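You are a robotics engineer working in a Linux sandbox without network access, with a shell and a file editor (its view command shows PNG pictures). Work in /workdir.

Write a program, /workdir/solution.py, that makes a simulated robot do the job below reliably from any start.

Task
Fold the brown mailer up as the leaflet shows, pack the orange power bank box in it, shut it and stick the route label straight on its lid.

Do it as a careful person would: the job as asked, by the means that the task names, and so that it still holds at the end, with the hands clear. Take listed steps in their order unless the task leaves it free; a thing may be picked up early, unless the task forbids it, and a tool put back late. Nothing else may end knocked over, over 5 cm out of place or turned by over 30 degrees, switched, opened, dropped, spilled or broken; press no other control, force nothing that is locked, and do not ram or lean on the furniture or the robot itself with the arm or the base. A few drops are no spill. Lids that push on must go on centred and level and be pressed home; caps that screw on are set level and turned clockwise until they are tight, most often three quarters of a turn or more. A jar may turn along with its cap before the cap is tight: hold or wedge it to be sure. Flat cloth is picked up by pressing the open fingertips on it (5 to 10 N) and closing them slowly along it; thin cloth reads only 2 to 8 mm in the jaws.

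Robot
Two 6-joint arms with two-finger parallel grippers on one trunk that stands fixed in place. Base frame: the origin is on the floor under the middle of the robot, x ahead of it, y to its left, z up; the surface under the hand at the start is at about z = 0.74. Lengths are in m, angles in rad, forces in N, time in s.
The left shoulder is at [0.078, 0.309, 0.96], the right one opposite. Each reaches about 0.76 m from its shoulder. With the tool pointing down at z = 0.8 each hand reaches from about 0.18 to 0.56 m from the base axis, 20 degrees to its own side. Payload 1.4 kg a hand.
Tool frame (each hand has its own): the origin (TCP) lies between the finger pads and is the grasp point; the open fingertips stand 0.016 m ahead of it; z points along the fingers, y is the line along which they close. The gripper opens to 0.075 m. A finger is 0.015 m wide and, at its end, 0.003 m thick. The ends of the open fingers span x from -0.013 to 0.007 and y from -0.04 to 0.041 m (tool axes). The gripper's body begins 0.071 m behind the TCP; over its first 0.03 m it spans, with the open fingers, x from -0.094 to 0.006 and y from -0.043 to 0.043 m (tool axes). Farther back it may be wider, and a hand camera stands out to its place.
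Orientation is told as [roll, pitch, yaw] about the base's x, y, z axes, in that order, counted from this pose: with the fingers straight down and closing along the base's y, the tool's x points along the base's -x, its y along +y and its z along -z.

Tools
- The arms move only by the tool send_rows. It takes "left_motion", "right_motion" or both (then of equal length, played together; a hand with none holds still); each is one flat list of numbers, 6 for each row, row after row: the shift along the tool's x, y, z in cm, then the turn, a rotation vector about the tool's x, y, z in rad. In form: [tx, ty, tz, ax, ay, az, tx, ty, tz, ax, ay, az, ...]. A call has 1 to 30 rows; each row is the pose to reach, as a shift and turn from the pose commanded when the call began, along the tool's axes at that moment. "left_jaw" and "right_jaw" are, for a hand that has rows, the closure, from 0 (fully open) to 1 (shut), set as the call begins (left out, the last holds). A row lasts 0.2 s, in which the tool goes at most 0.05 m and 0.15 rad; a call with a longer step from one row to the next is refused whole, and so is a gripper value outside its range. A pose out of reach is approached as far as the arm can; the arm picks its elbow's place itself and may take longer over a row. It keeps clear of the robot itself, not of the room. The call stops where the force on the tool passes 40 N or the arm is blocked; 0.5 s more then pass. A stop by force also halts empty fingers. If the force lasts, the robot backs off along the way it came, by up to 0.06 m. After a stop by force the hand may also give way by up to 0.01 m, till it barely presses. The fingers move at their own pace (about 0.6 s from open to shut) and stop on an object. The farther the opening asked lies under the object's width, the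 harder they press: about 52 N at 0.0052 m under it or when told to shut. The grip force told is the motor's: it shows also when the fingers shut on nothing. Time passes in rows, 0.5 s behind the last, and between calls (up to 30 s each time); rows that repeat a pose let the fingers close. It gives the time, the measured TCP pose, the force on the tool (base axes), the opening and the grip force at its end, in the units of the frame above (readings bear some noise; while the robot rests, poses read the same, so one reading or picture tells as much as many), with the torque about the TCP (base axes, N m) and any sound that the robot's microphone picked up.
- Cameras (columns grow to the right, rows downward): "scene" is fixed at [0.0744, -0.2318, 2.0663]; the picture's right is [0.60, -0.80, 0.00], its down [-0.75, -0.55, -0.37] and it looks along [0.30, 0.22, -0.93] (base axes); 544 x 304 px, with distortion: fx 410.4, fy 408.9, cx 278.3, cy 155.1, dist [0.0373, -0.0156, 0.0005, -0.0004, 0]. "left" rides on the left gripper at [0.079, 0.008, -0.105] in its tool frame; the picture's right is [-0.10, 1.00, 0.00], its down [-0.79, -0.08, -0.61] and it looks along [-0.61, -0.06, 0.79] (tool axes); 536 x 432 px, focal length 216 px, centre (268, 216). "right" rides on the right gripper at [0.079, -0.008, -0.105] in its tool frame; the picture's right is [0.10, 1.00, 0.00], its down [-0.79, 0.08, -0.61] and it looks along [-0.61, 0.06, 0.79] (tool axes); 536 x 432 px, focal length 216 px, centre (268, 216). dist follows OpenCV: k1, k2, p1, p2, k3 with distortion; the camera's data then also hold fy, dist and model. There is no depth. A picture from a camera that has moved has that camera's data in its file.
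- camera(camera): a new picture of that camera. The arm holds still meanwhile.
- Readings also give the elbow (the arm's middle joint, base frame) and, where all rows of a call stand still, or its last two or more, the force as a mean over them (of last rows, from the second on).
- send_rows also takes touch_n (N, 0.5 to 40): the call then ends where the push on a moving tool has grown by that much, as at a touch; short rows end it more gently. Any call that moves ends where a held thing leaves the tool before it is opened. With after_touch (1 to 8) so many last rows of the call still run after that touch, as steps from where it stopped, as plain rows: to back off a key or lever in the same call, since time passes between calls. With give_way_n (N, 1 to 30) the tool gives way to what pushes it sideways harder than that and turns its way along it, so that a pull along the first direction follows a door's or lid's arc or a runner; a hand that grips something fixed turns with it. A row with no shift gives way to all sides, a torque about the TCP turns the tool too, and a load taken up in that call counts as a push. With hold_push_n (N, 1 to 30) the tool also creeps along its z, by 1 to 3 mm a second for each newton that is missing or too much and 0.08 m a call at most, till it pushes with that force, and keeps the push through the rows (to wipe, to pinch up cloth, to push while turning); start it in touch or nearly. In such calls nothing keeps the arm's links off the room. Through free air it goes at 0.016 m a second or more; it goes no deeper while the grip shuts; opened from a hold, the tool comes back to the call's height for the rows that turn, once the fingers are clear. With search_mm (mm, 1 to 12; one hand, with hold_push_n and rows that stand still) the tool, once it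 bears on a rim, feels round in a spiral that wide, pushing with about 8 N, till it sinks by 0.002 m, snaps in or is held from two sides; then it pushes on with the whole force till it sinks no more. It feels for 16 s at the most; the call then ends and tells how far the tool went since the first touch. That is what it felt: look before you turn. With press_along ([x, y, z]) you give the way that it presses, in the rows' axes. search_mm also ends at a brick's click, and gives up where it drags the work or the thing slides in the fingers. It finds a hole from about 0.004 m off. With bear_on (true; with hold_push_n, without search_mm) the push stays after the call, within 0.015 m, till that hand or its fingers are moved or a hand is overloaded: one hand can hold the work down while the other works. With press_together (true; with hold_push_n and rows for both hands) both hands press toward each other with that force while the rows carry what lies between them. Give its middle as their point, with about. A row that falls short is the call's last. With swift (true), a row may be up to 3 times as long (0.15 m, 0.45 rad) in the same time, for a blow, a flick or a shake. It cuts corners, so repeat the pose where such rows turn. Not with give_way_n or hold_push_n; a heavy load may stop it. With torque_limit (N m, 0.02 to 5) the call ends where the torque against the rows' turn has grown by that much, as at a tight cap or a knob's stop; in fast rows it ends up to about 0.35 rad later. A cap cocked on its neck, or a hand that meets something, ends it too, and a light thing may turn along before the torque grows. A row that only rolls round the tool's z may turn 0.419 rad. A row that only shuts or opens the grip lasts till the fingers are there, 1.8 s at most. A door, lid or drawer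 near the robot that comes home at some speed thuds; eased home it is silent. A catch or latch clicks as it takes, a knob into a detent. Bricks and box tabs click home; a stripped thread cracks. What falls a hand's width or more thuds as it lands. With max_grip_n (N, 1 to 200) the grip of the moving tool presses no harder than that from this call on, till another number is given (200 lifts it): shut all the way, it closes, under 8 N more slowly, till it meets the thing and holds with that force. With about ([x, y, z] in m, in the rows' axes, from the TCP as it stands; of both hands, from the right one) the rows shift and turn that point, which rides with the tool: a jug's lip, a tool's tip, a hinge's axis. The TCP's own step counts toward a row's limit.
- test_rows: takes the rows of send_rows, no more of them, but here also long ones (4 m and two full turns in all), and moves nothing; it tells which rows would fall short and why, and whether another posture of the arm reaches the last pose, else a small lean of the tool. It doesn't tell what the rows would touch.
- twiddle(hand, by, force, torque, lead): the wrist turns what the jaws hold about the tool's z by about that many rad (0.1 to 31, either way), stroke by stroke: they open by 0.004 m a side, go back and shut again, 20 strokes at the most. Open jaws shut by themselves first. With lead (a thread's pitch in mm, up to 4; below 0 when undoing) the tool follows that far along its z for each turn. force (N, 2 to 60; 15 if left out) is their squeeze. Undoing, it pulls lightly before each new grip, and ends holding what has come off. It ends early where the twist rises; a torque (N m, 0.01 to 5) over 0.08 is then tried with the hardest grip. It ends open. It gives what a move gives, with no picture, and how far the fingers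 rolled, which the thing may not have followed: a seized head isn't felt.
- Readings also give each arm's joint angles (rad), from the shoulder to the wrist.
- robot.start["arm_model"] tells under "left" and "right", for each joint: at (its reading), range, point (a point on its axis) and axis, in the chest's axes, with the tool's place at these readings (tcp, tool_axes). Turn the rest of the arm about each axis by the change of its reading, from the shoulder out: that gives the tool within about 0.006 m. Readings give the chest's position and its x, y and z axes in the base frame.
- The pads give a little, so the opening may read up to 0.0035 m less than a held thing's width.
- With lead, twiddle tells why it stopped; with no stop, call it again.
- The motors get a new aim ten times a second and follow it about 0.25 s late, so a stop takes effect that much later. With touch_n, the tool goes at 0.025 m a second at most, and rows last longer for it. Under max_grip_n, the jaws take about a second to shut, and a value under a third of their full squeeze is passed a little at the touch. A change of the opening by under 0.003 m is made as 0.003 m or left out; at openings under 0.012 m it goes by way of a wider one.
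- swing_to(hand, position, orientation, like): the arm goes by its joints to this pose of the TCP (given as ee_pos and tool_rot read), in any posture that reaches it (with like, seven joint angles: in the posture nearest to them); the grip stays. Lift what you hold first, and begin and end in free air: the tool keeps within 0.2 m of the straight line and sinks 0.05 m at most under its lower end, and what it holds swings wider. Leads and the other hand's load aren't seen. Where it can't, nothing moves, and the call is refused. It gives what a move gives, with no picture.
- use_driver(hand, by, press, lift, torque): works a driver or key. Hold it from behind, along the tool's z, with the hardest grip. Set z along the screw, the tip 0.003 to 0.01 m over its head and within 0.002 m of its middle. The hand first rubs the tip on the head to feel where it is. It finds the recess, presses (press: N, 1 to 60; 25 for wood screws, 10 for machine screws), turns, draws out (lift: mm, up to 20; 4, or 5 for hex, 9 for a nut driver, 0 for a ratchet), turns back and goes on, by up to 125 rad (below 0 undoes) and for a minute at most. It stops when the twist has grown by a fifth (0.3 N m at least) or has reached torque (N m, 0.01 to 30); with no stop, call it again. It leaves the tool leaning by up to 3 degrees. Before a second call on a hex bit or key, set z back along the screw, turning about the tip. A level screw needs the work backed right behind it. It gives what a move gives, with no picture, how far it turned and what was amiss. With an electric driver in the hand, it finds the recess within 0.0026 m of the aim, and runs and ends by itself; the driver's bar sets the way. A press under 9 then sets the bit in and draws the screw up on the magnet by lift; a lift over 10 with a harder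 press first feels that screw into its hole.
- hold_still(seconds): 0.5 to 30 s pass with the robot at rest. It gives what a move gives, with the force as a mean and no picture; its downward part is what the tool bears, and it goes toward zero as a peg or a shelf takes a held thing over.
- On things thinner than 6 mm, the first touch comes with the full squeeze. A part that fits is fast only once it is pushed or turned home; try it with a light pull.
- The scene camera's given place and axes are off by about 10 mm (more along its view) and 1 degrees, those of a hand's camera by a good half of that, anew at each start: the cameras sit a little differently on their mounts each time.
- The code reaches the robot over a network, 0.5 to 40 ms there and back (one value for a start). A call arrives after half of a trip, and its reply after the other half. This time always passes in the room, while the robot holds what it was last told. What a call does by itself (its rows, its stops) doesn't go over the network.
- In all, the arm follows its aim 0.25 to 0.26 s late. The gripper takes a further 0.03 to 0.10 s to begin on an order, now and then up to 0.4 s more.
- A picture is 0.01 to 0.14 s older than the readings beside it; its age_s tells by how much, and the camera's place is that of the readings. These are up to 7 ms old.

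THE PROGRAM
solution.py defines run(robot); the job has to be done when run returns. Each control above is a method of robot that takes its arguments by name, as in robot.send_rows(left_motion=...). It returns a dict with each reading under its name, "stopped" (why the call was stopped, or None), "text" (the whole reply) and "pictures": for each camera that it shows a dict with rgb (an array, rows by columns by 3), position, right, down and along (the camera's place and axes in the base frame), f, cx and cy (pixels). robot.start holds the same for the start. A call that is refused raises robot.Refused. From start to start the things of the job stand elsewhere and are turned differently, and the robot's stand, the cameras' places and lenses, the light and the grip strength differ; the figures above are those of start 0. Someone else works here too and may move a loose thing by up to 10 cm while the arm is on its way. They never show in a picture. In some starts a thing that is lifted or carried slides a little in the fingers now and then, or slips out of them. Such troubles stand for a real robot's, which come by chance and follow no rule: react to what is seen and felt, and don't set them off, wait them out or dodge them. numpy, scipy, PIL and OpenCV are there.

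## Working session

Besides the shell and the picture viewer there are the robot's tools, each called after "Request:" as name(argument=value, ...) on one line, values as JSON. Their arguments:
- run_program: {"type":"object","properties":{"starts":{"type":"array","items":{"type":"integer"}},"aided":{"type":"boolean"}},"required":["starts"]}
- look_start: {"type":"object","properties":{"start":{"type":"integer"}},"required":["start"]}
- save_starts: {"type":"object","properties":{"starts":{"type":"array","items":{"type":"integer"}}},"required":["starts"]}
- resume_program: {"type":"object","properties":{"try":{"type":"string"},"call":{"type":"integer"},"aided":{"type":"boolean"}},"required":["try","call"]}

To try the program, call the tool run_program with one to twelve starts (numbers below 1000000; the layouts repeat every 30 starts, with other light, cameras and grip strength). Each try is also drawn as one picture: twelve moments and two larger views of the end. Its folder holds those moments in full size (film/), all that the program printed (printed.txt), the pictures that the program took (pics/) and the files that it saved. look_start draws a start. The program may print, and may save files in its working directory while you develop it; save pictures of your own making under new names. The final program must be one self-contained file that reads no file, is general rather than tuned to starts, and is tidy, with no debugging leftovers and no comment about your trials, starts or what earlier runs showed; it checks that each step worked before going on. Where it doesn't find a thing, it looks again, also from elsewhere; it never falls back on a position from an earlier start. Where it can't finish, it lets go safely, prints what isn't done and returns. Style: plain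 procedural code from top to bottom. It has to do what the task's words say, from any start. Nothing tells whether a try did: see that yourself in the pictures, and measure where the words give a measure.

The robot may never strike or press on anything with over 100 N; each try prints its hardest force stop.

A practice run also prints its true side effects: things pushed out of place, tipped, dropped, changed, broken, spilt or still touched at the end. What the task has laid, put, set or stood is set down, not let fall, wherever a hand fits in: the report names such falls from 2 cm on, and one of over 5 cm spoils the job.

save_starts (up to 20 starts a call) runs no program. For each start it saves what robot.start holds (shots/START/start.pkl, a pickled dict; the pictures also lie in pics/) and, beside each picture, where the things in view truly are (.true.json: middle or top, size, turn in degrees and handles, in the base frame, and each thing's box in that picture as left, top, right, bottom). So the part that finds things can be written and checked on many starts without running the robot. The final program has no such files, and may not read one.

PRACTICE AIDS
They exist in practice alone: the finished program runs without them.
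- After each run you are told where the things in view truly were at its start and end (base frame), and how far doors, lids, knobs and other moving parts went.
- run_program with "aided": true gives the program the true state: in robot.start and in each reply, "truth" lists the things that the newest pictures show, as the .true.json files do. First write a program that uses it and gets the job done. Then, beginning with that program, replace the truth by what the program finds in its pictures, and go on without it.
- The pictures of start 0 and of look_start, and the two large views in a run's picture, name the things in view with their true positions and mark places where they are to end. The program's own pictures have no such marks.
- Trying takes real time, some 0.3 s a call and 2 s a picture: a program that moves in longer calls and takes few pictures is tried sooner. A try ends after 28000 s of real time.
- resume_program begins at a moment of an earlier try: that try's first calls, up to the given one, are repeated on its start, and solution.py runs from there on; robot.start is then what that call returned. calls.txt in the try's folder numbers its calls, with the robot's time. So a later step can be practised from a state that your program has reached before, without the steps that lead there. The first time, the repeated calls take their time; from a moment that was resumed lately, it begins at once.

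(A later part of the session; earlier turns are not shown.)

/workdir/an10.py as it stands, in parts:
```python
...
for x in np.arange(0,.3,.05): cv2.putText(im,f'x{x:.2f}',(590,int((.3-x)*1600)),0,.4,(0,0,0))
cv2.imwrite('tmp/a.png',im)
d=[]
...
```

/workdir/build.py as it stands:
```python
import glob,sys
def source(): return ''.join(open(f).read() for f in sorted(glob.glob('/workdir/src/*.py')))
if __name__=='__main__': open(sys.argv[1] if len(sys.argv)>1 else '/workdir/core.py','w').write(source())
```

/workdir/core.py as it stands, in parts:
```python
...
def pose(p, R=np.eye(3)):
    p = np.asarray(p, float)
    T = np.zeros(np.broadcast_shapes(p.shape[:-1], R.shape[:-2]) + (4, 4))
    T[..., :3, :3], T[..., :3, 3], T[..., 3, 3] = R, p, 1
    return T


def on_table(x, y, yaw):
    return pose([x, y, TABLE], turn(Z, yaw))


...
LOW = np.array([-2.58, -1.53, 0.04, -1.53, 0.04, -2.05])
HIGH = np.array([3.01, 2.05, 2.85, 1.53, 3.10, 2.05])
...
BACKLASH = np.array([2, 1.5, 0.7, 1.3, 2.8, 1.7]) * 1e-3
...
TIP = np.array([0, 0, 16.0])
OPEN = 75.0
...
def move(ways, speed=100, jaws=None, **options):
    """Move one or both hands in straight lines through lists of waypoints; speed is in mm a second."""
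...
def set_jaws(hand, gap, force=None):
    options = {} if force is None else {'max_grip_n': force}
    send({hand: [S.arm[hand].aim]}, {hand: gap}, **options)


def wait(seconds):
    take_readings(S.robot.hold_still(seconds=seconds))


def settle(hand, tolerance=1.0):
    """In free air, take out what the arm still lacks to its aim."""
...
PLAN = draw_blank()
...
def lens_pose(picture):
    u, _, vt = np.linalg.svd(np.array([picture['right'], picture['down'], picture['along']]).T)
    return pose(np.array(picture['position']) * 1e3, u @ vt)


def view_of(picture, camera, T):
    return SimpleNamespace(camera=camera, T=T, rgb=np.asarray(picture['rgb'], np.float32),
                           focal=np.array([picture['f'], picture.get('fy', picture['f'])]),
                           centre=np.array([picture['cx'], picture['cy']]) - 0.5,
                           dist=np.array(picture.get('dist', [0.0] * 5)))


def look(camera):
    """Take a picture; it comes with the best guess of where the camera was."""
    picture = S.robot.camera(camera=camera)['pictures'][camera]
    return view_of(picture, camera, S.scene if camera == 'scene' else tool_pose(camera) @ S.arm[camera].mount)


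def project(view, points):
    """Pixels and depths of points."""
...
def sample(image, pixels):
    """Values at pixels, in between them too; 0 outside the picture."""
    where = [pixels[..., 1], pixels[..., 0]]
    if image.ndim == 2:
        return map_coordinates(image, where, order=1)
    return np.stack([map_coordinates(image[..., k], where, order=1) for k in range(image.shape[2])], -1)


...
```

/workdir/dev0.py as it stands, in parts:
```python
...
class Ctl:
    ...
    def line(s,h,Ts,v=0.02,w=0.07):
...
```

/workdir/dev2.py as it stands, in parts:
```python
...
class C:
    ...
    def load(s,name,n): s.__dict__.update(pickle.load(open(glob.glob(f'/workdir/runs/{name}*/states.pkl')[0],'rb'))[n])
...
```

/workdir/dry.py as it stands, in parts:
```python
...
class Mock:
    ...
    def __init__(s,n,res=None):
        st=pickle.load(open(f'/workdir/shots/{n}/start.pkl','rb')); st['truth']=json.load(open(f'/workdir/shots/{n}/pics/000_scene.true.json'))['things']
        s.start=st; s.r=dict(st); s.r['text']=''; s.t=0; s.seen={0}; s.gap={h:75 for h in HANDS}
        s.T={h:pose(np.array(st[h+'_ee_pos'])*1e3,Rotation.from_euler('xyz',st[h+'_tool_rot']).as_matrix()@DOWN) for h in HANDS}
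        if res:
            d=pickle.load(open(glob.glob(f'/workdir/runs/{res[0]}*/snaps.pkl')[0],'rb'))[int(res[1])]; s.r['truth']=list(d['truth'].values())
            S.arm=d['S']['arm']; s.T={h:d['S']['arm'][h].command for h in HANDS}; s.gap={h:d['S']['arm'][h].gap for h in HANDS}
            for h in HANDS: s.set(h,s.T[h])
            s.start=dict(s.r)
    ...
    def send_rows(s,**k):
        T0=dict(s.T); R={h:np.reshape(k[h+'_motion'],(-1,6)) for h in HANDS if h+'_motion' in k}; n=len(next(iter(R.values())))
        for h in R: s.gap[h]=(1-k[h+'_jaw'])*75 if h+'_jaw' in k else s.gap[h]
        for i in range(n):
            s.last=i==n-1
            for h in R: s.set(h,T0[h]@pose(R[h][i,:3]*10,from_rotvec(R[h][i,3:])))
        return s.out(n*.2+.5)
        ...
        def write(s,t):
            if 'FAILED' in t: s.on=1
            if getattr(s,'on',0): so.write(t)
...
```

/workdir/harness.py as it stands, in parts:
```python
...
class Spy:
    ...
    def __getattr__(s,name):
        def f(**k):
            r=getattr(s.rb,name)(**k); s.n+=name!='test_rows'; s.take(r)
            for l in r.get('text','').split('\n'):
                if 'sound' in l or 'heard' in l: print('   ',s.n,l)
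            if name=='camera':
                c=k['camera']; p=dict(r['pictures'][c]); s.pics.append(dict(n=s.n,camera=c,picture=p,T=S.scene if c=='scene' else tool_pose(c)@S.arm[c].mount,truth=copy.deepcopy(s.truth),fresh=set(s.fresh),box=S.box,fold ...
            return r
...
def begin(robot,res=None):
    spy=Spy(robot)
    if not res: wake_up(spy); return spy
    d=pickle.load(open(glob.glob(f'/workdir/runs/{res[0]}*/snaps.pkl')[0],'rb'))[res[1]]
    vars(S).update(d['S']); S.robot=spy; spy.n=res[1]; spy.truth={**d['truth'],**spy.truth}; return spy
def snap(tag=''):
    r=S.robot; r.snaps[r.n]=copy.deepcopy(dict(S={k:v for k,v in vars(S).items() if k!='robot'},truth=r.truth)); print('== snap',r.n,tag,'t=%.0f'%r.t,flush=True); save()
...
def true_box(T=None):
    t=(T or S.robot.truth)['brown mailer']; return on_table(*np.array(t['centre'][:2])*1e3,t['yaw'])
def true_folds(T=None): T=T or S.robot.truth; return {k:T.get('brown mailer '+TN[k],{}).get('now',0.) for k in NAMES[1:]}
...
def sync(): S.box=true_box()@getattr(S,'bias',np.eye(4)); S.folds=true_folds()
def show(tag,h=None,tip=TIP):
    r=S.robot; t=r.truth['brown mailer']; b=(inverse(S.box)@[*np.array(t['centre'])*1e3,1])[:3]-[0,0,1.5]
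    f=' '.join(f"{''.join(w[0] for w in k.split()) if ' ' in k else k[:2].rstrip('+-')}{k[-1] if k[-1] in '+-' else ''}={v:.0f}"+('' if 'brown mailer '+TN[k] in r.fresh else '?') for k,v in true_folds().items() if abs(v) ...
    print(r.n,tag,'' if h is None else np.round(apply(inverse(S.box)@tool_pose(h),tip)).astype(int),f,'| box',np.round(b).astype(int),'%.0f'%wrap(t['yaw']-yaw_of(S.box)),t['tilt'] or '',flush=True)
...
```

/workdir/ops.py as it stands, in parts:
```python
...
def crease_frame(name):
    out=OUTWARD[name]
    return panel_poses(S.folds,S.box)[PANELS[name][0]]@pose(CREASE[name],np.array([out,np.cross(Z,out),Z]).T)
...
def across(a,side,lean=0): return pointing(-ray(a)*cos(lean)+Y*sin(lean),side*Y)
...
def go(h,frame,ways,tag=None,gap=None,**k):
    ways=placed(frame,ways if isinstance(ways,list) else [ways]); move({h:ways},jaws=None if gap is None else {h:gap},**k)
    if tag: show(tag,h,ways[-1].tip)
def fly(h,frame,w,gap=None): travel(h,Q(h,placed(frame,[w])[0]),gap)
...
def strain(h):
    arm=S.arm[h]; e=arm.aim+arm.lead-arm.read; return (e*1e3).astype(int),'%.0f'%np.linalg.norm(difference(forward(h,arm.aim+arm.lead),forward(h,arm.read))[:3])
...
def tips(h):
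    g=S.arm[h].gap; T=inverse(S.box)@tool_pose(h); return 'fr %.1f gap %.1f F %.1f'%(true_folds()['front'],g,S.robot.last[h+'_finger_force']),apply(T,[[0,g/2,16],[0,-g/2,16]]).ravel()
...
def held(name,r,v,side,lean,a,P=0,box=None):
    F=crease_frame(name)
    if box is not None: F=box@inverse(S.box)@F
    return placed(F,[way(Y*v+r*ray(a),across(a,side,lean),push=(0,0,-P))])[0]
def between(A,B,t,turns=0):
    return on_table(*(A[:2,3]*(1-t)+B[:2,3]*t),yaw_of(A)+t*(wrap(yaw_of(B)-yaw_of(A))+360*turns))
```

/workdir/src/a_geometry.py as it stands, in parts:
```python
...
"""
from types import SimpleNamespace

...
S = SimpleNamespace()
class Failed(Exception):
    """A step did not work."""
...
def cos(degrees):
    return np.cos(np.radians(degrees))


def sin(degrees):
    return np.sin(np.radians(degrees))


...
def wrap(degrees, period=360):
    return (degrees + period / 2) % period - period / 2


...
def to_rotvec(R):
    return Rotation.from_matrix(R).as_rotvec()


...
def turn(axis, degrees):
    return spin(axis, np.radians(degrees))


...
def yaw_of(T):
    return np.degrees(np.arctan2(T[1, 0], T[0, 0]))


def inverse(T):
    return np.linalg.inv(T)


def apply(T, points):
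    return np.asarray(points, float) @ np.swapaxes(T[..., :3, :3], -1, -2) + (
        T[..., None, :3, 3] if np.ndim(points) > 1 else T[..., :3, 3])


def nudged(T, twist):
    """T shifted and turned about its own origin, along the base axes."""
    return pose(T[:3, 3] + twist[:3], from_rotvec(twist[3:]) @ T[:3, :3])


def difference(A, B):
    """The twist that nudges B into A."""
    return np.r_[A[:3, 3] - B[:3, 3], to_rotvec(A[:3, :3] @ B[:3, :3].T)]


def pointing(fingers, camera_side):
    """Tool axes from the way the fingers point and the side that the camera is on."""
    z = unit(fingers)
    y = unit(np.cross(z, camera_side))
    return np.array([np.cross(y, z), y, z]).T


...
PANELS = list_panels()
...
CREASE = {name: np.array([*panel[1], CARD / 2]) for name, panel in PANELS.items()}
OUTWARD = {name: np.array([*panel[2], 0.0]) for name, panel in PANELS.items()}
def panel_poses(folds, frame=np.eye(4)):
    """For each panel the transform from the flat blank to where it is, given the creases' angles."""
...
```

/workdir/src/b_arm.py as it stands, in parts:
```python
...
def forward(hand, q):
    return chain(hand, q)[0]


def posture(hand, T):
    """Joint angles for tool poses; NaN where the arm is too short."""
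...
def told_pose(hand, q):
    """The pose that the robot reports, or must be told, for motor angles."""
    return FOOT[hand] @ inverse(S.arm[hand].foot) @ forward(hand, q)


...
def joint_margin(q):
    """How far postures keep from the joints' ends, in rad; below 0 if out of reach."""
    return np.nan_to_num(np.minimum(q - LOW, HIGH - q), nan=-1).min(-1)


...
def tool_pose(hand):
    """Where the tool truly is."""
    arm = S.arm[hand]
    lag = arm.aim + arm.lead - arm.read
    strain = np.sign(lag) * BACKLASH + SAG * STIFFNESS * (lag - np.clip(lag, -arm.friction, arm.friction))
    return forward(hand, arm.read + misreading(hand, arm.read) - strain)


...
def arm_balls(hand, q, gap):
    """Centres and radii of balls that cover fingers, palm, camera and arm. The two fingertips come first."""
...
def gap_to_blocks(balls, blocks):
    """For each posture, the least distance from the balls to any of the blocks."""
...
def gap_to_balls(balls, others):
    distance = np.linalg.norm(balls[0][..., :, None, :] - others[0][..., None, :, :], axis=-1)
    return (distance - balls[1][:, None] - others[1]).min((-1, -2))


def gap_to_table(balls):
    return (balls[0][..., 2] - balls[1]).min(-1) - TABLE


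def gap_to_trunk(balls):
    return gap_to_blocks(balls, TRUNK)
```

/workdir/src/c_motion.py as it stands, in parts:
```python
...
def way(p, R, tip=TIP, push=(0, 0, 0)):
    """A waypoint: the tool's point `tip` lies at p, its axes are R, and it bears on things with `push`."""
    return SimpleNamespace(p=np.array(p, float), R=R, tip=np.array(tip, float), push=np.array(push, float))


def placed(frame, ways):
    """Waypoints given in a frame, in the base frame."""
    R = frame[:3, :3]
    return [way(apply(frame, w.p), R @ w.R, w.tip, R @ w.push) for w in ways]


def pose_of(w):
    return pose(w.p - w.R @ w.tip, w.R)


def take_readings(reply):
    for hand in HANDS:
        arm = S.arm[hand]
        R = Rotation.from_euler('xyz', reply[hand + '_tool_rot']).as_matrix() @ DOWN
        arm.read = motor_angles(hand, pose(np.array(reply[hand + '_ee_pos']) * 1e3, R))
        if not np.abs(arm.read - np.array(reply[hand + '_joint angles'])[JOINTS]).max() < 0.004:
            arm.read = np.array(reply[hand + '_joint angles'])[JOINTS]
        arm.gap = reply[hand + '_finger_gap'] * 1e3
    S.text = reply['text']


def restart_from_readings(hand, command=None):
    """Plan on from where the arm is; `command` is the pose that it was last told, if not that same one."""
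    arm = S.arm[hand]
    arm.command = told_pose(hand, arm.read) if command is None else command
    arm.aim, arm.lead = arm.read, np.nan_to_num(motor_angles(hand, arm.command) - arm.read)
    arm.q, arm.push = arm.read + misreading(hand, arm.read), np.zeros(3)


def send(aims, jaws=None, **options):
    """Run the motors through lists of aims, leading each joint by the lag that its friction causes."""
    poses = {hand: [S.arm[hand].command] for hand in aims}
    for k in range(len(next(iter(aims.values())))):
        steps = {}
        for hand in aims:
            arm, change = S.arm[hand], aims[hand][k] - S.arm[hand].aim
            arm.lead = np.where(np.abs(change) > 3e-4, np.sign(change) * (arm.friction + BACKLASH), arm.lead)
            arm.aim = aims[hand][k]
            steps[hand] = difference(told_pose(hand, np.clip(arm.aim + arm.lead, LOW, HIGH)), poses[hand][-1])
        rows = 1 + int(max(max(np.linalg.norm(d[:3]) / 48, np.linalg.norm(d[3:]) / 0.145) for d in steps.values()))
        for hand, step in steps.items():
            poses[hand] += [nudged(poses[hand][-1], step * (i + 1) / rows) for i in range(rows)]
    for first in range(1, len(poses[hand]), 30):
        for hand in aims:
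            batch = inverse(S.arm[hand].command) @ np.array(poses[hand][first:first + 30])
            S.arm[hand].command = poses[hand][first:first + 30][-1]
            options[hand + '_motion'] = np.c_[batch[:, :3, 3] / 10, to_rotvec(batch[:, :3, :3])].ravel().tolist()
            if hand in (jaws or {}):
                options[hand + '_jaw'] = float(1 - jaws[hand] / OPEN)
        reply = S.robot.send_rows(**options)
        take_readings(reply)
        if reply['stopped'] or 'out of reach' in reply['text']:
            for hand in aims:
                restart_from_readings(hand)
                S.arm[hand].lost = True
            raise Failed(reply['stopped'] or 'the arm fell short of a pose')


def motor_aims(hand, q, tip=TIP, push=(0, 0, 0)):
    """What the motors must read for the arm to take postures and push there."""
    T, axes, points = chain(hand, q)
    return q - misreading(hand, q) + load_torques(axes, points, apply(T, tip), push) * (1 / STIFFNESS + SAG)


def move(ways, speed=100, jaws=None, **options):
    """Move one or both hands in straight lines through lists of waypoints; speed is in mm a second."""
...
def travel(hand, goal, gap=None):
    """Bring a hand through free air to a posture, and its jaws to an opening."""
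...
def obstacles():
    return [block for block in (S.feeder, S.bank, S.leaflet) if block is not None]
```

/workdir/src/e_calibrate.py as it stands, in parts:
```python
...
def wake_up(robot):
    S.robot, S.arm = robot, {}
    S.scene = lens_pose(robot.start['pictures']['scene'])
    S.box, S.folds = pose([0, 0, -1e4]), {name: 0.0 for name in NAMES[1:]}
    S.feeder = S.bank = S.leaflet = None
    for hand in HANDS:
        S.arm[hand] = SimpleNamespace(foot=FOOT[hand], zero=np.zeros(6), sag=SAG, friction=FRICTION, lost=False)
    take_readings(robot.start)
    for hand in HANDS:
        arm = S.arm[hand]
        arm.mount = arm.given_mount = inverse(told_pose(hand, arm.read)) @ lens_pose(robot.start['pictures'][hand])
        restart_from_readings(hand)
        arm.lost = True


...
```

Request:
resume_program(try="045_start22", call=82, aided=true)

```text
start 22: the program ran to its end; ended at 200 s after 14 calls; force stops 0; side effects: none; picture: runs/046_start22/film.png
truly, at the start (base frame, m): brown mailer middle [0.358, -0.009, 0.741], turned -56.0 degrees; orange power bank box middle [0.404, 0.321, 0.755], turned 10.0 degrees; brown mailer inside top [0.361, -0.006, 0.743], turned -56.0 degrees; route label middle [0.483, -0.341, 0.815], turned -88.0 degrees; brown mailer left wall top middle [0.274, 0.117, 0.741], turned to -0.0 degrees (shut 90.0, open 0.0); brown mailer left outer wall middle [0.293, 0.09, 0.741], turned to -0.0 degrees (shut 90.0, open 0.0); brown mailer left back ear middle [0.365, 0.125, 0.741], turned to 0.0 degrees (shut 90.0, open 0.0); brown mailer left inner wall middle [0.257, 0.144, 0.741], turned to -0.0 degrees (shut 90.0, open 0.0); brown mailer left front ear middle [0.232, 0.037, 0.741], turned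 to -0.0 degrees (shut 90.0, open 0.0); brown mailer left lid wing middle [0.437, 0.162, 0.741], turned to 0.0 degrees (shut 90.0, open 0.0); brown mailer back wall middle [0.426, 0.036, 0.741], turned to -0.0 degrees (shut 90.0, open 0.0); brown mailer front wall middle [0.291, -0.053, 0.741], turned to 0.0 degrees (shut 90.0, open 0.0); brown mailer lid middle [0.492, 0.08, 0.741], turned to -0.0 degrees (shut 90.0, open 0.0); brown mailer tuck flap middle [0.555, 0.122, 0.741], turned to -0.0 degrees (shut 90.0, open 0.0); brown mailer right back ear middle [0.484, -0.054, 0.741], turned to 0.0 degrees (shut 90.0, open 0.0); brown mailer right outer wall middle [0.423, -0.107, 0.741], turned to -0.0 degrees (shut 90.0, open 0.0)
truly, at the end (base frame, m): brown mailer middle [0.383, 0.007, 0.742], turned -55.0 degrees; orange power bank box middle [0.404, 0.321, 0.755], turned 10.0 degrees; brown mailer inside top [0.387, 0.009, 0.743], turned -55.0 degrees; route label middle [0.483, -0.341, 0.815], turned -88.0 degrees; brown mailer right outer wall middle [0.451, -0.09, 0.742], turned to 0.1 degrees (shut 90.0, open 0.0); brown mailer right front ear middle [0.381, -0.126, 0.751], turned to 0.0 degrees (shut 90.0, open 0.0); brown mailer right wall top middle [0.47, -0.117, 0.742], turned to 0.0 degrees (shut 90.0, open 0.0); brown mailer right inner wall middle [0.488, -0.143, 0.742], turned to 0.0 degrees (shut 90.0, open 0.0); brown mailer right back ear middle [0.51, -0.036, 0.742], turned to 0.0 degrees (shut 90.0, open 0.0); brown mailer front wall middle [0.319, -0.038, 0.752], turned to 20.8 degrees (shut 90.0, open 0.0); brown mailer back wall middle [0.45, 0.053, 0.742], turned to -0.0 degrees (shut 90.0, open 0.0); brown mailer right lid wing middle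 [0.571, 0.018, 0.742], turned to 0.0 degrees (shut 90.0, open 0.0); brown mailer lid middle [0.515, 0.099, 0.742], turned to 0.3 degrees (shut 90.0, open 0.0); brown mailer left front ear middle [0.258, 0.05, 0.751], turned to 0.0 degrees (shut 90.0, open 0.0); brown mailer left outer wall middle [0.316, 0.104, 0.742], turned to 0.1 degrees (shut 90.0, open 0.0); brown mailer left wall top middle [0.297, 0.131, 0.742], turned to -0.0 degrees (shut 90.0, open 0.0)
truly, parts that move: brown mailer left wall top turns from 90 (shut) to 0 (open) degrees: -0 at the start, -0 to -0 on the way, -0 at the end; brown mailer left outer wall turns from 90 (shut) to 0 (open) degrees: -0 at the start, -0 to 0.3 on the way, 0.1 at the end; brown mailer left back ear turns from 90 (shut) to 0 (open) degrees: 0 at the start, 0 to 0 on the way, 0 at the end; brown mailer left inner wall turns from 90 (shut) to 0 (open) degrees: -0 at the start, -0 to -0 on the way, -0 at the end; brown mailer left front ear turns from 90 (shut) to 0 (open) degrees: -0 at the start, -0 to -0 on the way, 0 at the end; brown mailer left lid wing turns from 90 (shut) to 0 (open) degrees: 0 at the start, 0 to 0 on the way, 0 at the end; brown mailer back wall turns from 90 (shut) to 0 (open) degrees: -0 at the start, -0 to 0.2 on the way, -0 at the end; brown mailer front wall turns from 90 (shut) to 0 (open) degrees: 0 at the start, 0 to 43.1 on the way, 20.8 at the end
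   chose {'v': 28, 'side': -1, 'e': 70, 'lean': 30} 4
84 under [ 25 -81  12] fr=21 | box [0 0 0] 0 
86 gap 0.0 [ 22 -65  31] fr=21 | box [ 0 29  0] 1 
88 carried [ 29 -59  45] fr=21 | box [-28  48   0] -55 
== snap 89  t=178
90 over [ 15 -13   6] fr=21 | box [-27  48   0] -55 
(array([-10,  33,  13, -39, -22,  19]), '12')
91 w  fr=21 | box [-27  47   0] -55 
92 w  fr=21 | box [-27  47   0] -55 
93 90 [ 24 -51  30] fr=21 | box [-27  47   0] -55 
94 off  fr=21 | box [-27  47   0] -55 
95 off  fr=21 | box [-27  47   0] -55 
== snap 95  t=200
```

```bash
cd /workdir; cat > solution.py <<'EOF'
import sys; sys.path.insert(0,'/workdir')
from ops import *
@guarded
def run(robot):
    begin(robot,('045_start22',82)); h='left'; L=59.7; side=-1; V=-28*Y; F=crease_frame('front')
    def W(t,gap,z,P,b,lean=0):
        R=across(90+t,side,lean); tip=np.array([0,-side*(gap/2+1.25),16])
        return way(V+[-b,0,z],R,tip,(0,0,-P))
    b=12
    fly(h,F,W(0,75,35,0,b),75)
    go(h,F,[W(0,75,6,0,b)],speed=40); settle(h,.7)
    go(h,F,[W(0,75,-3,0,b),W(0,75,1.5,15,b)],speed=30); print(*tips(h))
    for g in (63,58,50,40,30,20,12):
        go(h,F,[W(0,g+2,1.5,15,b)]*2,gap=g); print(g,*tips(h))
        if S.robot.last[h+'_finger_force']>25: break
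    show('end',h); look(h)
EOF
V=1 python dry.py 22 045_start22 82 | grep -E "chose|!!|FAIL|dry"
```

```text
dry end t=11
```

Request:
resume_program(try="045_start22", call=82, aided=true)

```text
start 22: the program ran to its end; ended at 173 s after 10 calls; force stops 0; side effects: post box front is still touched; picture: runs/047_start22/film.png
truly, at the start (base frame, m): brown mailer middle [0.358, -0.009, 0.741], turned -56.0 degrees; orange power bank box middle [0.404, 0.321, 0.755], turned 10.0 degrees; brown mailer inside top [0.361, -0.006, 0.743], turned -56.0 degrees; route label middle [0.483, -0.341, 0.815], turned -88.0 degrees; brown mailer left wall top middle [0.274, 0.117, 0.741], turned to -0.0 degrees (shut 90.0, open 0.0); brown mailer left outer wall middle [0.293, 0.09, 0.741], turned to -0.0 degrees (shut 90.0, open 0.0); brown mailer left back ear middle [0.365, 0.125, 0.741], turned to 0.0 degrees (shut 90.0, open 0.0); brown mailer left inner wall middle [0.257, 0.144, 0.741], turned to -0.0 degrees (shut 90.0, open 0.0); brown mailer left front ear middle [0.232, 0.037, 0.741], turned to -0.0 degrees (shut 90.0, open 0.0); brown mailer left lid wing middle [0.437, 0.162, 0.741], turned to 0.0 degrees (shut 90.0, open 0.0); brown mailer back wall middle [0.426, 0.036, 0.741], turned to -0.0 degrees (shut 90.0, open 0.0); brown mailer front wall middle [0.291, -0.053, 0.741], turned to 0.0 degrees (shut 90.0, open 0.0); brown mailer lid middle [0.492, 0.08, 0.741], turned to -0.0 degrees (shut 90.0, open 0.0); brown mailer tuck flap middle [0.555, 0.122, 0.741], turned to -0.0 degrees (shut 90.0, open 0.0); brown mailer right back ear middle [0.484, -0.054, 0.741], turned to 0.0 degrees (shut 90.0, open 0.0); brown mailer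 right outer wall middle [0.423, -0.107, 0.741], turned to -0.0 degrees (shut 90.0, open 0.0)
truly, at the end (base frame, m): brown mailer middle [0.36, -0.008, 0.741], turned -56.0 degrees; orange power bank box middle [0.404, 0.321, 0.755], turned 10.0 degrees; brown mailer inside top [0.363, -0.005, 0.743], turned -56.0 degrees; route label middle [0.483, -0.341, 0.815], turned -88.0 degrees; brown mailer front wall middle [0.3, -0.048, 0.762], turned to 45.4 degrees (shut 90.0, open 0.0); brown mailer left front ear middle [0.241, 0.042, 0.761], turned to 0.0 degrees (shut 90.0, open 0.0); brown mailer left outer wall middle [0.294, 0.091, 0.742], turned to 0.3 degrees (shut 90.0, open 0.0); brown mailer right front ear middle [0.36, -0.137, 0.761], turned to 0.0 degrees (shut 90.0, open 0.0); brown mailer back wall middle [0.427, 0.037, 0.742], turned to 0.0 degrees (shut 90.0, open 0.0); brown mailer right outer wall middle [0.425, -0.106, 0.742], turned to 0.3 degrees (shut 90.0, open 0.0); brown mailer left inner wall middle [0.258, 0.144, 0.742], turned to -0.0 degrees (shut 90.0, open 0.0); brown mailer left back ear middle [0.366, 0.126, 0.742], turned to 0.0 degrees (shut 90.0, open 0.0); brown mailer right wall top middle [0.443, -0.133, 0.742], turned to 0.0 degrees (shut 90.0, open 0.0); brown mailer right back ear middle [0.485, -0.053, 0.742], turned to 0.0 degrees (shut 90.0, open 0.0); brown mailer right inner wall middle [0.461, -0.16, 0.742], turned to 0.0 degrees (shut 90.0, open 0.0); brown mailer lid middle [0.493, 0.081, 0.742], turned to -0.0 degrees (shut 90.0, open 0.0)
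truly, parts that move: brown mailer left wall top turns from 90 (shut) to 0 (open) degrees: -0 at the start, -0 to -0 on the way, -0 at the end; brown mailer left outer wall turns from 90 (shut) to 0 (open) degrees: -0 at the start, -0 to 0.3 on the way, 0.3 at the end; brown mailer left back ear turns from 90 (shut) to 0 (open) degrees: 0 at the start, 0 to 0 on the way, 0 at the end; brown mailer left inner wall turns from 90 (shut) to 0 (open) degrees: -0 at the start, -0 to -0 on the way, -0 at the end; brown mailer left front ear turns from 90 (shut) to 0 (open) degrees: -0 at the start, -0 to -0 on the way, 0 at the end; brown mailer left lid wing turns from 90 (shut) to 0 (open) degrees: 0 at the start, 0 to 0 on the way, 0 at the end; brown mailer back wall turns from 90 (shut) to 0 (open) degrees: -0 at the start, -0 to -0 on the way, 0 at the end; brown mailer front wall turns from 90 (shut) to 0 (open) degrees: 0 at the start, 0 to 45.4 on the way, 45.4 at the end
fr 20.7 gap 74.9 F 0.1 [ -27.9  -42.     3.2  -27.5 -116.9    3.3]
63 fr 21.1 gap 63.7 F 4.0 [ -26.6  -42.4    3.5  -26.1 -106.1    2.7]
58 fr 22.2 gap 59.2 F 7.9 [ -26.5  -45.1    3.4  -26.3 -104.3    3. ]
50 fr 26.6 gap 51.8 F 7.1 [ -26.9  -49.1    3.   -27.3 -100.9    3.2]
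FAILED [('run', 14), ('go', 10), ('move', 400)] stopped in row 2 (left hand): the held thing left the tool; the commanded pose is now the measured one
```

```bash
cd /workdir
cat > solution.py <<'EOF'
import sys; sys.path.insert(0,'/workdir')
from ops import *
@guarded
def run(robot):
    begin(robot,('045_start22',82)); h='left'; L=59.7; side=-1; v=-28; V=v*Y; F=crease_frame('front')
    def W(t,gap,z,P,b,lean=0):
        R=across(90+t,side,lean); tip=np.array([0,-side*(gap/2+1.25),16])
        return way(V+[-b,0,z],R,tip,(0,0,-P))
    b=12
    fly(h,F,W(0,75,35,0,b),75)
    go(h,F,[W(0,75,6,0,b)],speed=40); settle(h,.7)
    go(h,F,[W(0,75,-3,0,b),W(0,75,1.5,15,b),W(0,75,1.5,15,b+22)],speed=30); print(*tips(h))
    set_jaws(h,12); print(*tips(h))
    move({h:[held('front',20,v,side,0,90),held('front',36,v,side,0,90)]},speed=40); show('up',h)
    set_jaws(h,0,25); wait(1); print(*tips(h)); look(h); snap()
    G=on_table(410,-40,0); r=36
    b=[held('front',r,v,side,0,90,0,pose(4*Z)@between(S.box,G,t)) for t in np.linspace(0,1,5)]; c=[held('front',r,v,side,0,a,2,G) for a in (90,105,120,132,142)]
    move({h:b},speed=80); S.box=G; show('carried',h); look('scene'); snap()
    move({h:c},speed=60); show('over',h); print(strain(h))
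    for i in range(2): wait(4); show('w')
    move({h:c[3::-1]},speed=60); show('90',h)
    set_jaws(h,30,200); move({h:[c[0],held('front',95,v,side,0,90)]},speed=60); show('off'); wait(3); show('off'); sync(); snap(); look('scene')
EOF
V=1 python dry.py 22 045_start22 82 | grep -E "chose|!!|FAIL|dry"
```

```text
FAILED [('run', 22), ('move', 395)] the left hand cannot reach [382. -92. 836.]
dry end t=29
```

Request:
resume_program(try="045_start22", call=82, aided=true)

```text
start 22: the program ran to its end; ended at 200 s after 18 calls; force stops 0; side effects: post box front is still touched; picture: runs/048_start22/film.png
truly, at the start (base frame, m): brown mailer middle [0.358, -0.009, 0.741], turned -56.0 degrees; orange power bank box middle [0.404, 0.321, 0.755], turned 10.0 degrees; brown mailer inside top [0.361, -0.006, 0.743], turned -56.0 degrees; route label middle [0.483, -0.341, 0.815], turned -88.0 degrees; brown mailer left wall top middle [0.274, 0.117, 0.741], turned to -0.0 degrees (shut 90.0, open 0.0); brown mailer left outer wall middle [0.293, 0.09, 0.741], turned to -0.0 degrees (shut 90.0, open 0.0); brown mailer left back ear middle [0.365, 0.125, 0.741], turned to 0.0 degrees (shut 90.0, open 0.0); brown mailer left inner wall middle [0.257, 0.144, 0.741], turned to -0.0 degrees (shut 90.0, open 0.0); brown mailer left front ear middle [0.232, 0.037, 0.741], turned to -0.0 degrees (shut 90.0, open 0.0); brown mailer left lid wing middle [0.437, 0.162, 0.741], turned to 0.0 degrees (shut 90.0, open 0.0); brown mailer back wall middle [0.426, 0.036, 0.741], turned to -0.0 degrees (shut 90.0, open 0.0); brown mailer front wall middle [0.291, -0.053, 0.741], turned to 0.0 degrees (shut 90.0, open 0.0); brown mailer lid middle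 [0.492, 0.08, 0.741], turned to -0.0 degrees (shut 90.0, open 0.0); brown mailer tuck flap middle [0.555, 0.122, 0.741], turned to -0.0 degrees (shut 90.0, open 0.0); brown mailer right back ear middle [0.484, -0.054, 0.741], turned to 0.0 degrees (shut 90.0, open 0.0); brown mailer right outer wall middle [0.423, -0.107, 0.741], turned to -0.0 degrees (shut 90.0, open 0.0)
truly, at the end (base frame, m): brown mailer middle [0.417, -0.047, 0.742], turned 0.0 degrees; orange power bank box middle [0.404, 0.321, 0.755], turned 10.0 degrees; brown mailer inside top [0.417, -0.043, 0.743], turned 0.0 degrees; route label middle [0.483, -0.341, 0.815], turned -88.0 degrees; brown mailer front wall middle [0.417, -0.1, 0.771], turned to 87.0 degrees (shut 90.0, open 0.0); brown mailer left front ear middle [0.31, -0.1, 0.77], turned to -1.3 degrees (shut 90.0, open 0.0); brown mailer left outer wall middle [0.299, -0.046, 0.742], turned to 0.2 degrees (shut 90.0, open 0.0); brown mailer left wall top middle [0.266, -0.046, 0.742], turned to 0.0 degrees (shut 90.0, open 0.0); brown mailer back wall middle [0.417, 0.035, 0.742], turned to -0.0 degrees (shut 90.0, open 0.0); brown mailer left back ear middle [0.31, 0.033, 0.742], turned to 1.1 degrees (shut 90.0, open 0.0); brown mailer left inner wall middle [0.234, -0.046, 0.742], turned to -0.0 degrees (shut 90.0, open 0.0); brown mailer right outer wall middle [0.535, -0.047, 0.742], turned to 0.0 degrees (shut 90.0, open 0.0); brown mailer right back ear middle [0.525, 0.033, 0.742], turned to 0.0 degrees (shut 90.0, open 0.0); brown mailer right wall top middle [0.568, -0.047, 0.742], turned to -0.0 degrees (shut 90.0, open 0.0); brown mailer lid middle [0.417, 0.114, 0.742], turned to 0.0 degrees (shut 90.0, open 0.0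); brown mailer left lid wing middle [0.319, 0.114, 0.742], turned to 0.9 degrees (shut 90.0, open 0.0)
truly, parts that move: brown mailer left wall top turns from 90 (shut) to 0 (open) degrees: -0 at the start, -0 to -0 on the way, 0 at the end; brown mailer left outer wall turns from 90 (shut) to 0 (open) degrees: -0 at the start, -0 to 0.8 on the way, 0.2 at the end; brown mailer left back ear turns from 90 (shut) to 0 (open) degrees: 0 at the start, 0 to 1.1 on the way, 1.1 at the end; brown mailer left inner wall turns from 90 (shut) to 0 (open) degrees: -0 at the start, -0 to -0 on the way, -0 at the end; brown mailer left front ear turns from 90 (shut) to 0 (open) degrees: -0 at the start, -9.1 to -0 on the way, -1.3 at the end; brown mailer left lid wing turns from 90 (shut) to 0 (open) degrees: 0 at the start, 0 to 0.9 on the way, 0.9 at the end; brown mailer back wall turns from 90 (shut) to 0 (open) degrees: -0 at the start, -0 to 2.4 on the way, -0 at the end; brown mailer front wall turns from 90 (shut) to 0 (open) degrees: 0 at the start, 0 to 140.9 on the way, 87 at the end
fr 20.7 gap 74.5 F 0.0 [ -32.5  -40.5    3.1  -32.1 -114.8    8.6]
fr 38.0 gap 24.1 F 50.4 [-31.2 -68.2  21.9 -31.2 -92.2  24.3]
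90 up [-32 -52  37] fr=50 ba=2 | box [ 2 29  2] 0 2
fr 83.4 gap 2.9 F 25.5 [-30.1 -35.9  45.9 -30.1 -38.8  45.7]
== snap 93  t=179
94 carried [-23 -40  50] fr=85 | box [ 6 22  0] -2 
== snap 95  t=183
96 over [-28 -19  31] fr=139 fe+=-3 fe-=-3 | box [7 1 0] 1 
(array([  4,  54,  24, -33,  21,   8]), '31')
97 w  fr=140 fe+=-8 fe-=-8 | box [ 7 -1  0] 1 
98 w  fr=141 fe+=-9 fe-=-9 | box [ 7 -1  0] 1 
99 90 [-16 -72  57] fr=93 | box [  8 -11   0] 0 
FAILED [('run', 22), ('move', 395)] the left hand cannot reach [382. -92. 836.]
```

```bash
cd /workdir
cat > t7.py <<'EOF'
from harness import *
import json
tiles=[]
for n in range(30):
    st=pickle.load(open(f'shots/{n}/start.pkl','rb')); p=st['pictures']['scene']; v=view_of(p,'scene',lens_pose(p))
    xs=np.arange(950,100,-5.); ys=np.arange(800,-700,-6.25)
    g=np.stack([*np.meshgrid(xs,ys,indexing='ij'),np.full((len(xs),len(ys)),740.)],-1)
    xs=np.arange(950,100,-6.25); g=np.stack([*np.meshgrid(xs,ys,indexing='ij'),np.full((len(xs),len(ys)),740.)],-1)
    im=np.ascontiguousarray(sample(v.rgb,project(v,g)[0]).clip(0,255).astype(np.uint8))
    P=lambda x,y:(int((800-y)/6.25),int((950-x)/6.25))
    for x in (200,400,600): cv2.line(im,P(x,800),P(x,-700),(255,255,0),1)
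    for y in (-300,0,300): cv2.line(im,P(950,y),P(100,y),(255,255,0),1)
    cv2.putText(im,str(n),(2,12),0,.45,(255,0,0),1); tiles.append(im)
cv2.imwrite('tmp/a.png',np.vstack([np.hstack(tiles[i:i+5]) for i in range(0,30,5)])[...,::-1])
EOF
python t7.py
```

```text
(no output)
```

View /workdir/tmp/a.png

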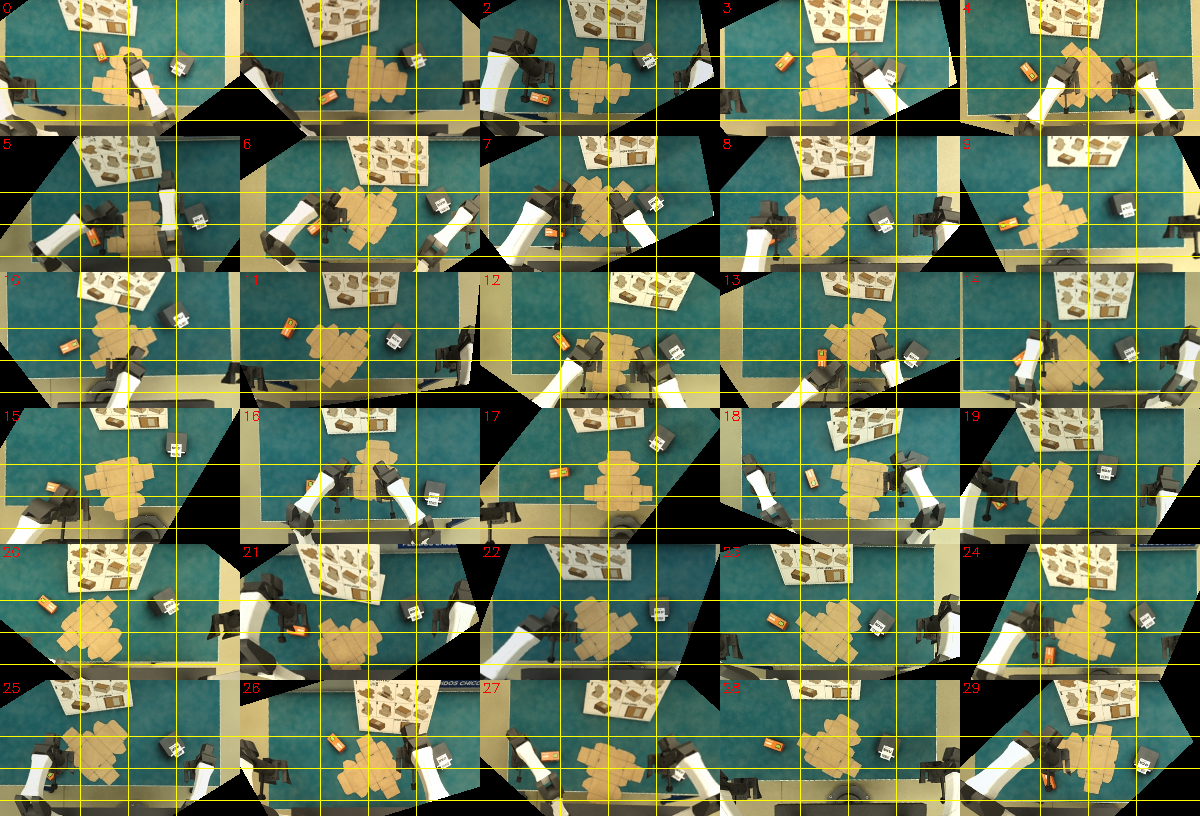

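```bash
cd /workdir
python - <<'EOF'
import re
s=open('src/c_motion.py').read()
old=s[s.index("def send(aims"):s.index("def motor_aims")]
new='''def send(aims, jaws=None, **options):
    """Run the motors through lists of aims, leading each joint by the lag that its friction causes."""
    poses, sources = {hand: [S.arm[hand].command] for hand in aims}, []
    for k in range(len(next(iter(aims.values())))):
        steps = {}
        for hand in aims:
            arm, change = S.arm[hand], aims[hand][k] - S.arm[hand].aim
            arm.lead = np.where(np.abs(change) > 3e-4, np.sign(change) * (arm.friction + BACKLASH), arm.lead)
            arm.aim = aims[hand][k]
            steps[hand] = difference(told_pose(hand, np.clip(arm.aim + arm.lead, LOW, HIGH)), poses[hand][-1])
        rows = 1 + int(max(max(np.linalg.norm(d[:3]) / 48, np.linalg.norm(d[3:]) / 0.145) for d in steps.values()))
        sources += [k] * rows
        for hand, step in steps.items():
            poses[hand] += [nudged(poses[hand][-1], step * (i + 1) / rows) for i in range(rows)]
    for first in range(0, len(sources), 30):
        call = dict(options)
        for hand in aims:
            batch = inverse(S.arm[hand].command) @ np.array(poses[hand][1:][first:first + 30])
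            S.arm[hand].command = poses[hand][1:][first:first + 30][-1]
            call[hand + '_motion'] = np.c_[batch[:, :3, 3] / 10, to_rotvec(batch[:, :3, :3])].ravel().tolist()
            if hand in (jaws or {}):
                call[hand + '_jaw'] = float(1 - jaws[hand] / OPEN)
        reply = S.robot.send_rows(**call)
        take_readings(reply)
        if reply['stopped'] or 'out of reach' in reply['text']:
            for hand in aims:
                S.arm[hand].command, S.arm[hand].lost = told_pose(hand, S.arm[hand].read), True
            cut = re.search(r'row (\\d+).*held thing left', reply['stopped'] or '')
            if cut and not S.carrying:
                return send({hand: aims[hand][sources[first + int(cut[1]) - 1]:] for hand in aims}, jaws, **options)
            for hand in aims:
                restart_from_readings(hand)
            raise Failed(reply['stopped'] or 'the arm fell short of a pose')


'''
s=s.replace(old,new).replace("        arm.gap = reply[hand + '_finger_gap'] * 1e3\n","        arm.gap, arm.squeeze = reply[hand + '_finger_gap'] * 1e3, reply[hand + '_finger_force']\n")
open('src/c_motion.py','w').write(s)
s=open('src/a_geometry.py').read().replace("from types import","import itertools\nimport re\nfrom types import"); open('src/a_geometry.py','w').write(s)
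s=open('src/e_calibrate.py').read().replace("    S.feeder = S.bank = S.leaflet = None\n","    S.feeder = S.bank = S.leaflet = None\n    S.carrying = False\n"); open('src/e_calibrate.py','w').write(s)
s=open('harness.py').read().replace("vars(S).update(d['S']);","S.carrying=False; vars(S).update(d['S']);"); open('harness.py','w').write(s)
EOF
python build.py
cat > ops.py <<'EOF'
"""dev: candidate operations"""
from harness import *
LEN={'front':59.7,'tuck':54.1}
def crease_frame(name,box=None,folds=None):
    out=OUTWARD[name]
    return panel_poses(folds or S.folds,S.box if box is None else box)[PANELS[name][0]]@pose(CREASE[name],np.array([out,np.cross(Z,out),Z]).T)
def ray(a): return np.array([cos(a),0,sin(a)])
def across(a,side,lean=0): return pointing(-ray(a)*cos(lean)+Y*sin(lean),side*Y)
def Q(h,w): return posture(h,pose_of(w))
def shifted(w,d,push=None): return way(w.p+d,w.R,w.tip,w.push if push is None else push)
def strain(h):
    arm=S.arm[h]; e=arm.aim+arm.lead-arm.read; return (e*1e3).astype(int)
def tips(h,name='front'):
    g=S.arm[h].gap; T=inverse(crease_frame(name,true_box()))@tool_pose(h); return '%d %s %.1f gap %.1f F %.1f'%(S.robot.n,name,true_folds()[name],g,S.arm[h].squeeze),apply(T,[[0,g/2,16],[0,-g/2,16]]).ravel()
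def ease(h,ways,gap=0,blocks=None,other=None,detail=False):
    """least room (mm) along waypoints"""
    q=posture(h,np.array([pose_of(w) for w in ways])); m=joint_margin(q).min()
    if m<0: return -100+m
    aims=motor_aims(h,q,TIP,np.array([w.push for w in ways])); m=min(m,joint_margin(aims).min(),(q[:,2].min()-.55)/3)
    b=arm_balls(h,q,gap); a=arm_balls(h,aims,gap); body=(b[0][:,6:],b[1][6:])
    s=[150*m,gap_to_trunk(a).min()-8,gap_to_table(body).min()+8,gap_to_blocks(b,obstacles()).min()-5]
    if blocks: s.append(gap_to_blocks(body,blocks).min()+8)
    if other: s.append(min(gap_to_balls(b,other).min(),gap_to_balls(a,other).min())-8)
    return np.round(s) if detail else min(s)
def choose(f,cost=lambda **k:0,**opts):
    best=max(((min(f(**k),25)-cost(**k),i,k) for i,k in enumerate(dict(zip(opts,v)) for v in itertools.product(*opts.values()))),key=lambda x:x[0])
    print('   chose',{k:v for k,v in best[2].items() if len(opts[k])>1},'%.0f'%f(**best[2])); return best[2]
def held(name,r,v,side,lean,a,P=0,box=None,folds=None):
    return placed(crease_frame(name,box,folds),[way(Y*v+r*ray(a),across(a,side,lean),push=(0,0,-P))])[0]
def between(A,B,t,turns=0):
    return on_table(*(A[:2,3]*(1-t)+B[:2,3]*t),yaw_of(A)+t*(wrap(yaw_of(B)-yaw_of(A))+360*turns))
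def anchor(name,v,side,lean,t,gap,z,P,b,outer=0.,N=0):
    R=across(90+t,side,lean); tip=np.array([0,-side*(gap/2+1.25*(1+np.sign(t))),16]); shift=np.array([0,side*outer*gap,0])
    return placed(crease_frame(name),[way(Y*v+[-b-1.25*(1+np.sign(t)),0,z]+R@shift,R,tip+shift,(-N,0,-P))])[0]
def land(h,name,v,side,lean,t,P):
    G=LEN[name]+15.3; b=11.8; W=lambda z,P=0,o=0:anchor(name,v,side,lean,t,G,z,P,b,o)
    travel(h,Q(h,W(35)),G); move({h:[W(6)]},40); settle(h,.7); move({h:[W(-3),W(1.5,P,.2*(t<0))]},30); print(*tips(h,name))
def pinch(h,name,v,side,lean):
    L=LEN[name]; t0=max(-2.3,min(S.folds[name]-8,0)); land(h,name,v,side,lean,t0,17); c=L+6.3
    W=lambda t,gap,z=1.5,P=17,o=0:anchor(name,v,side,lean,t,gap,z,P,7.8,o)
    move({h:[W(t0,c,o=.2*(t0<0))]*2},jaws={h:L+2.3}); print(*tips(h,name))
    move({h:[W(t0+t,c-t/15) for t in (4,10,18,25,32)]},40); print(*tips(h,name)); wait(5); print(*tips(h,name))
    move({h:[W(t0+32,c,P=4),W(t0+32,75,50,0)]},jaws={h:75}); wait(1); show('off'); sync()
def gather(h,name,v,side,lean):
    L=LEN[name]; land(h,name,v,side,lean,0,15)
    for g,b in ((L+1,9),(L-5,7),(L-12,5),(L-20,4),(L-29,4)):
        move({h:[anchor(name,v,side,lean,0,g+1,1.5,15,b,N=4)]}); set_jaws(h,g); print(*tips(h,name))
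    move({h:[held(name,15,v,side,lean,90)]},40); set_jaws(h,14); print(*tips(h,name))
    move({h:[held(name,L-24,v,side,lean,90)]},40); set_jaws(h,0,25); wait(.5); print(*tips(h,name)); S.folds[name]=90; show('gripped',h)
def flap_ways(name,v,side,lean): return [anchor(name,v,side,lean,t,70,1.5,17,10) for t in (0,32)]
def overfold(h,name,v,side,lean,top,seconds):
    r=LEN[name]-24; A=np.linspace(90,top,5); move({h:[held(name,r,v,side,lean,a,2) for a in A]},60); show('over',h); wait(seconds); show('held')
    move({h:[held(name,r,v,side,lean,a,1) for a in A[::-1]]},60); show('back',h)
def let_go(h,gap=30,back=45):
    T=forward(h,S.arm[h].q); set_jaws(h,gap,200); move({h:[way(apply(T,[0,0,16-back]),T[:3,:3])]},80)
def bank_way(T,side,lean,up=0): return placed(T,[way([0,0,-7+up],pointing(-Z*cos(lean)+X*sin(lean),side*X))])[0]
def move_bank(h,goal):
    T=S.bank[0]; S.bank=None
    k=choose(lambda side,lean,flip:ease(h,[bank_way(B,side,lean,u) for B in (T,goal@pose([0,0,0],turn(Z,flip))) for u in (0,60)],70),lambda lean,**k:.1*abs(lean),side=[1,-1],lean=[-25,-12,0,12,25],flip=[0,180])
    goal=goal@pose([0,0,0],turn(Z,k.pop('flip'))); W=lambda B,u:bank_way(B,up=u,**k)
    travel(h,Q(h,W(T,55)),75); settle(h); move({h:[W(T,0)]},60); set_jaws(h,0,15); wait(.5); print('bank gap',S.arm[h].gap,S.arm[h].squeeze)
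    move({h:[W(T,60)]},80); travel(h,Q(h,W(goal,60))); move({h:[W(goal,6)]},60); move({h:[W(goal,-3)]},25); let_go(h,75,55); S.bank=(goal,np.array([55,25,15.]))
EOF
cat > solution.py <<'EOF'
import sys; sys.path.insert(0,'/workdir')
from ops import *
@guarded
def run(robot):
    begin(robot,('045_start22',82)); h='left'; G=on_table(400,50,0); r=35.7
    move_bank(h,on_table(300,590,0)@pose(15*Z)); snap()
    def W(v,side,lean): return flap_ways('front',v,side,lean)[:1]+[held('front',r,v,side,lean,90,0,between(S.box,G,t)) for t in np.linspace(0,1,5)]+[held('front',r,v,side,lean,a,2,G) for a in (120,142)]
    k=choose(lambda **k:ease(h,W(**k),20),lambda lean,**k:.1*abs(lean),v=[-28,28],side=[1,-1],lean=[-30,-15,0,15,30])
    gather(h,'front',**k)
    move({h:[held('front',r,**k,a=90,box=pose(4*Z)@between(S.box,G,t)) for t in np.linspace(0,1,5)]},80); S.box=G; show('carried',h)
    overfold(h,'front',**k,top=142,seconds=8); let_go(h); show('off'); sync(); snap()
    def W(v,side,lean): return flap_ways('tuck',v,side,lean)+[held('tuck',30,v,side,lean,a,2) for a in (90,125)]
    k=choose(lambda **k:ease(h,W(**k),20),lambda lean,**k:.1*abs(lean),v=[0],side=[1,-1],lean=[-30,-15,0,15,30]); S.k=k
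    for i in range(3):
        if S.folds['tuck']<18: pinch(h,'tuck',**k); snap()
    gather(h,'tuck',**k); overfold(h,'tuck',**k,top=120,seconds=4); snap(); look('scene')
EOF
V=1 python dry.py 22 045_start22 82 | grep -E "chose|!!|FAIL|dry"
```

```text
   chose {'side': -1, 'lean': 0, 'flip': 0} 45
   chose {'v': -28, 'side': -1, 'lean': 0} 30
   chose {'side': 1, 'lean': -30} 10
dry end t=131
```

```bash
cd /workdir; cat > t7.py <<'EOF'
from ops import *
d=pickle.load(open(glob.glob('/workdir/runs/045*/snaps.pkl')[0],'rb'))[82]; vars(S).update(d['S']); S.box=on_table(400,50,0); S.bank=None
for side in (1,-1):
  for lean in (-30,0,30):
    print(side,lean,[ease('left',[w],20,detail=True) for w in flap_ways('tuck',0,side,lean)+[held('tuck',30,0,side,lean,125,2)]],Q('left',flap_ways('tuck',0,side,lean)[1]).round(2).tolist())
print(S.leaflet,S.feeder)
EOF
python t7.py
```

```text
1 -30 [array([ 52.,  22.,  36., 186.]), array([ 72.,  41.,  43., 186.]), array([ 83.,  77.,  44., 186.])] [0.37, 0.49, 2.33, -0.05, 2.22, 0.08]
1 0 [array([ 63., 123.,  40.,  81.]), array([ 55., 132.,  46.,  85.]), array([ 49., 130.,  47.,  88.])] [0.28, 0.82, 1.66, 0.85, 2.1, 0.33]
1 30 [array([ 10., 166.,  20.,   5.]), np.float64(-100.17327423763633), np.float64(-100.36962596701457)] [0.18, 1.4, 0.71, 1.7, 1.94, 0.46]
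-1 -30 [np.float64(-101.05627614565952), np.float64(-100.97867660752448), np.float64(-100.79405249067628)] [0.39, 0.51, 2.67, -0.39, 2.23, -3.03]
-1 0 [np.float64(-101.06236975951558), np.float64(-100.67392865758335), np.float64(-100.52053491364536)] [0.36, 0.6, 2.08, 0.69, 2.09, -2.72]
-1 30 [np.float64(-101.07218492557325), np.float64(-100.5540909762263), np.float64(-100.44074962203223)] [0.27, 1.0, 1.39, 1.46, 1.88, -2.6]
(array([[  1.,   0.,   0., 800.],
       [  0.,   1.,   0., 100.],
       [  0.,   0.,   1., 840.],
       [  0.,   0.,   0.,   1.]]), array([160, 450, 110])) (array([[   0. ,    1. ,    0. ,  515. ],
       [  -1. ,    0. ,    0. , -339.9],
       [   0. ,    0. ,    1. ,  778. ],
       [   0. ,    0. ,    0. ,    1. ]]), array([62, 75, 38]))
```

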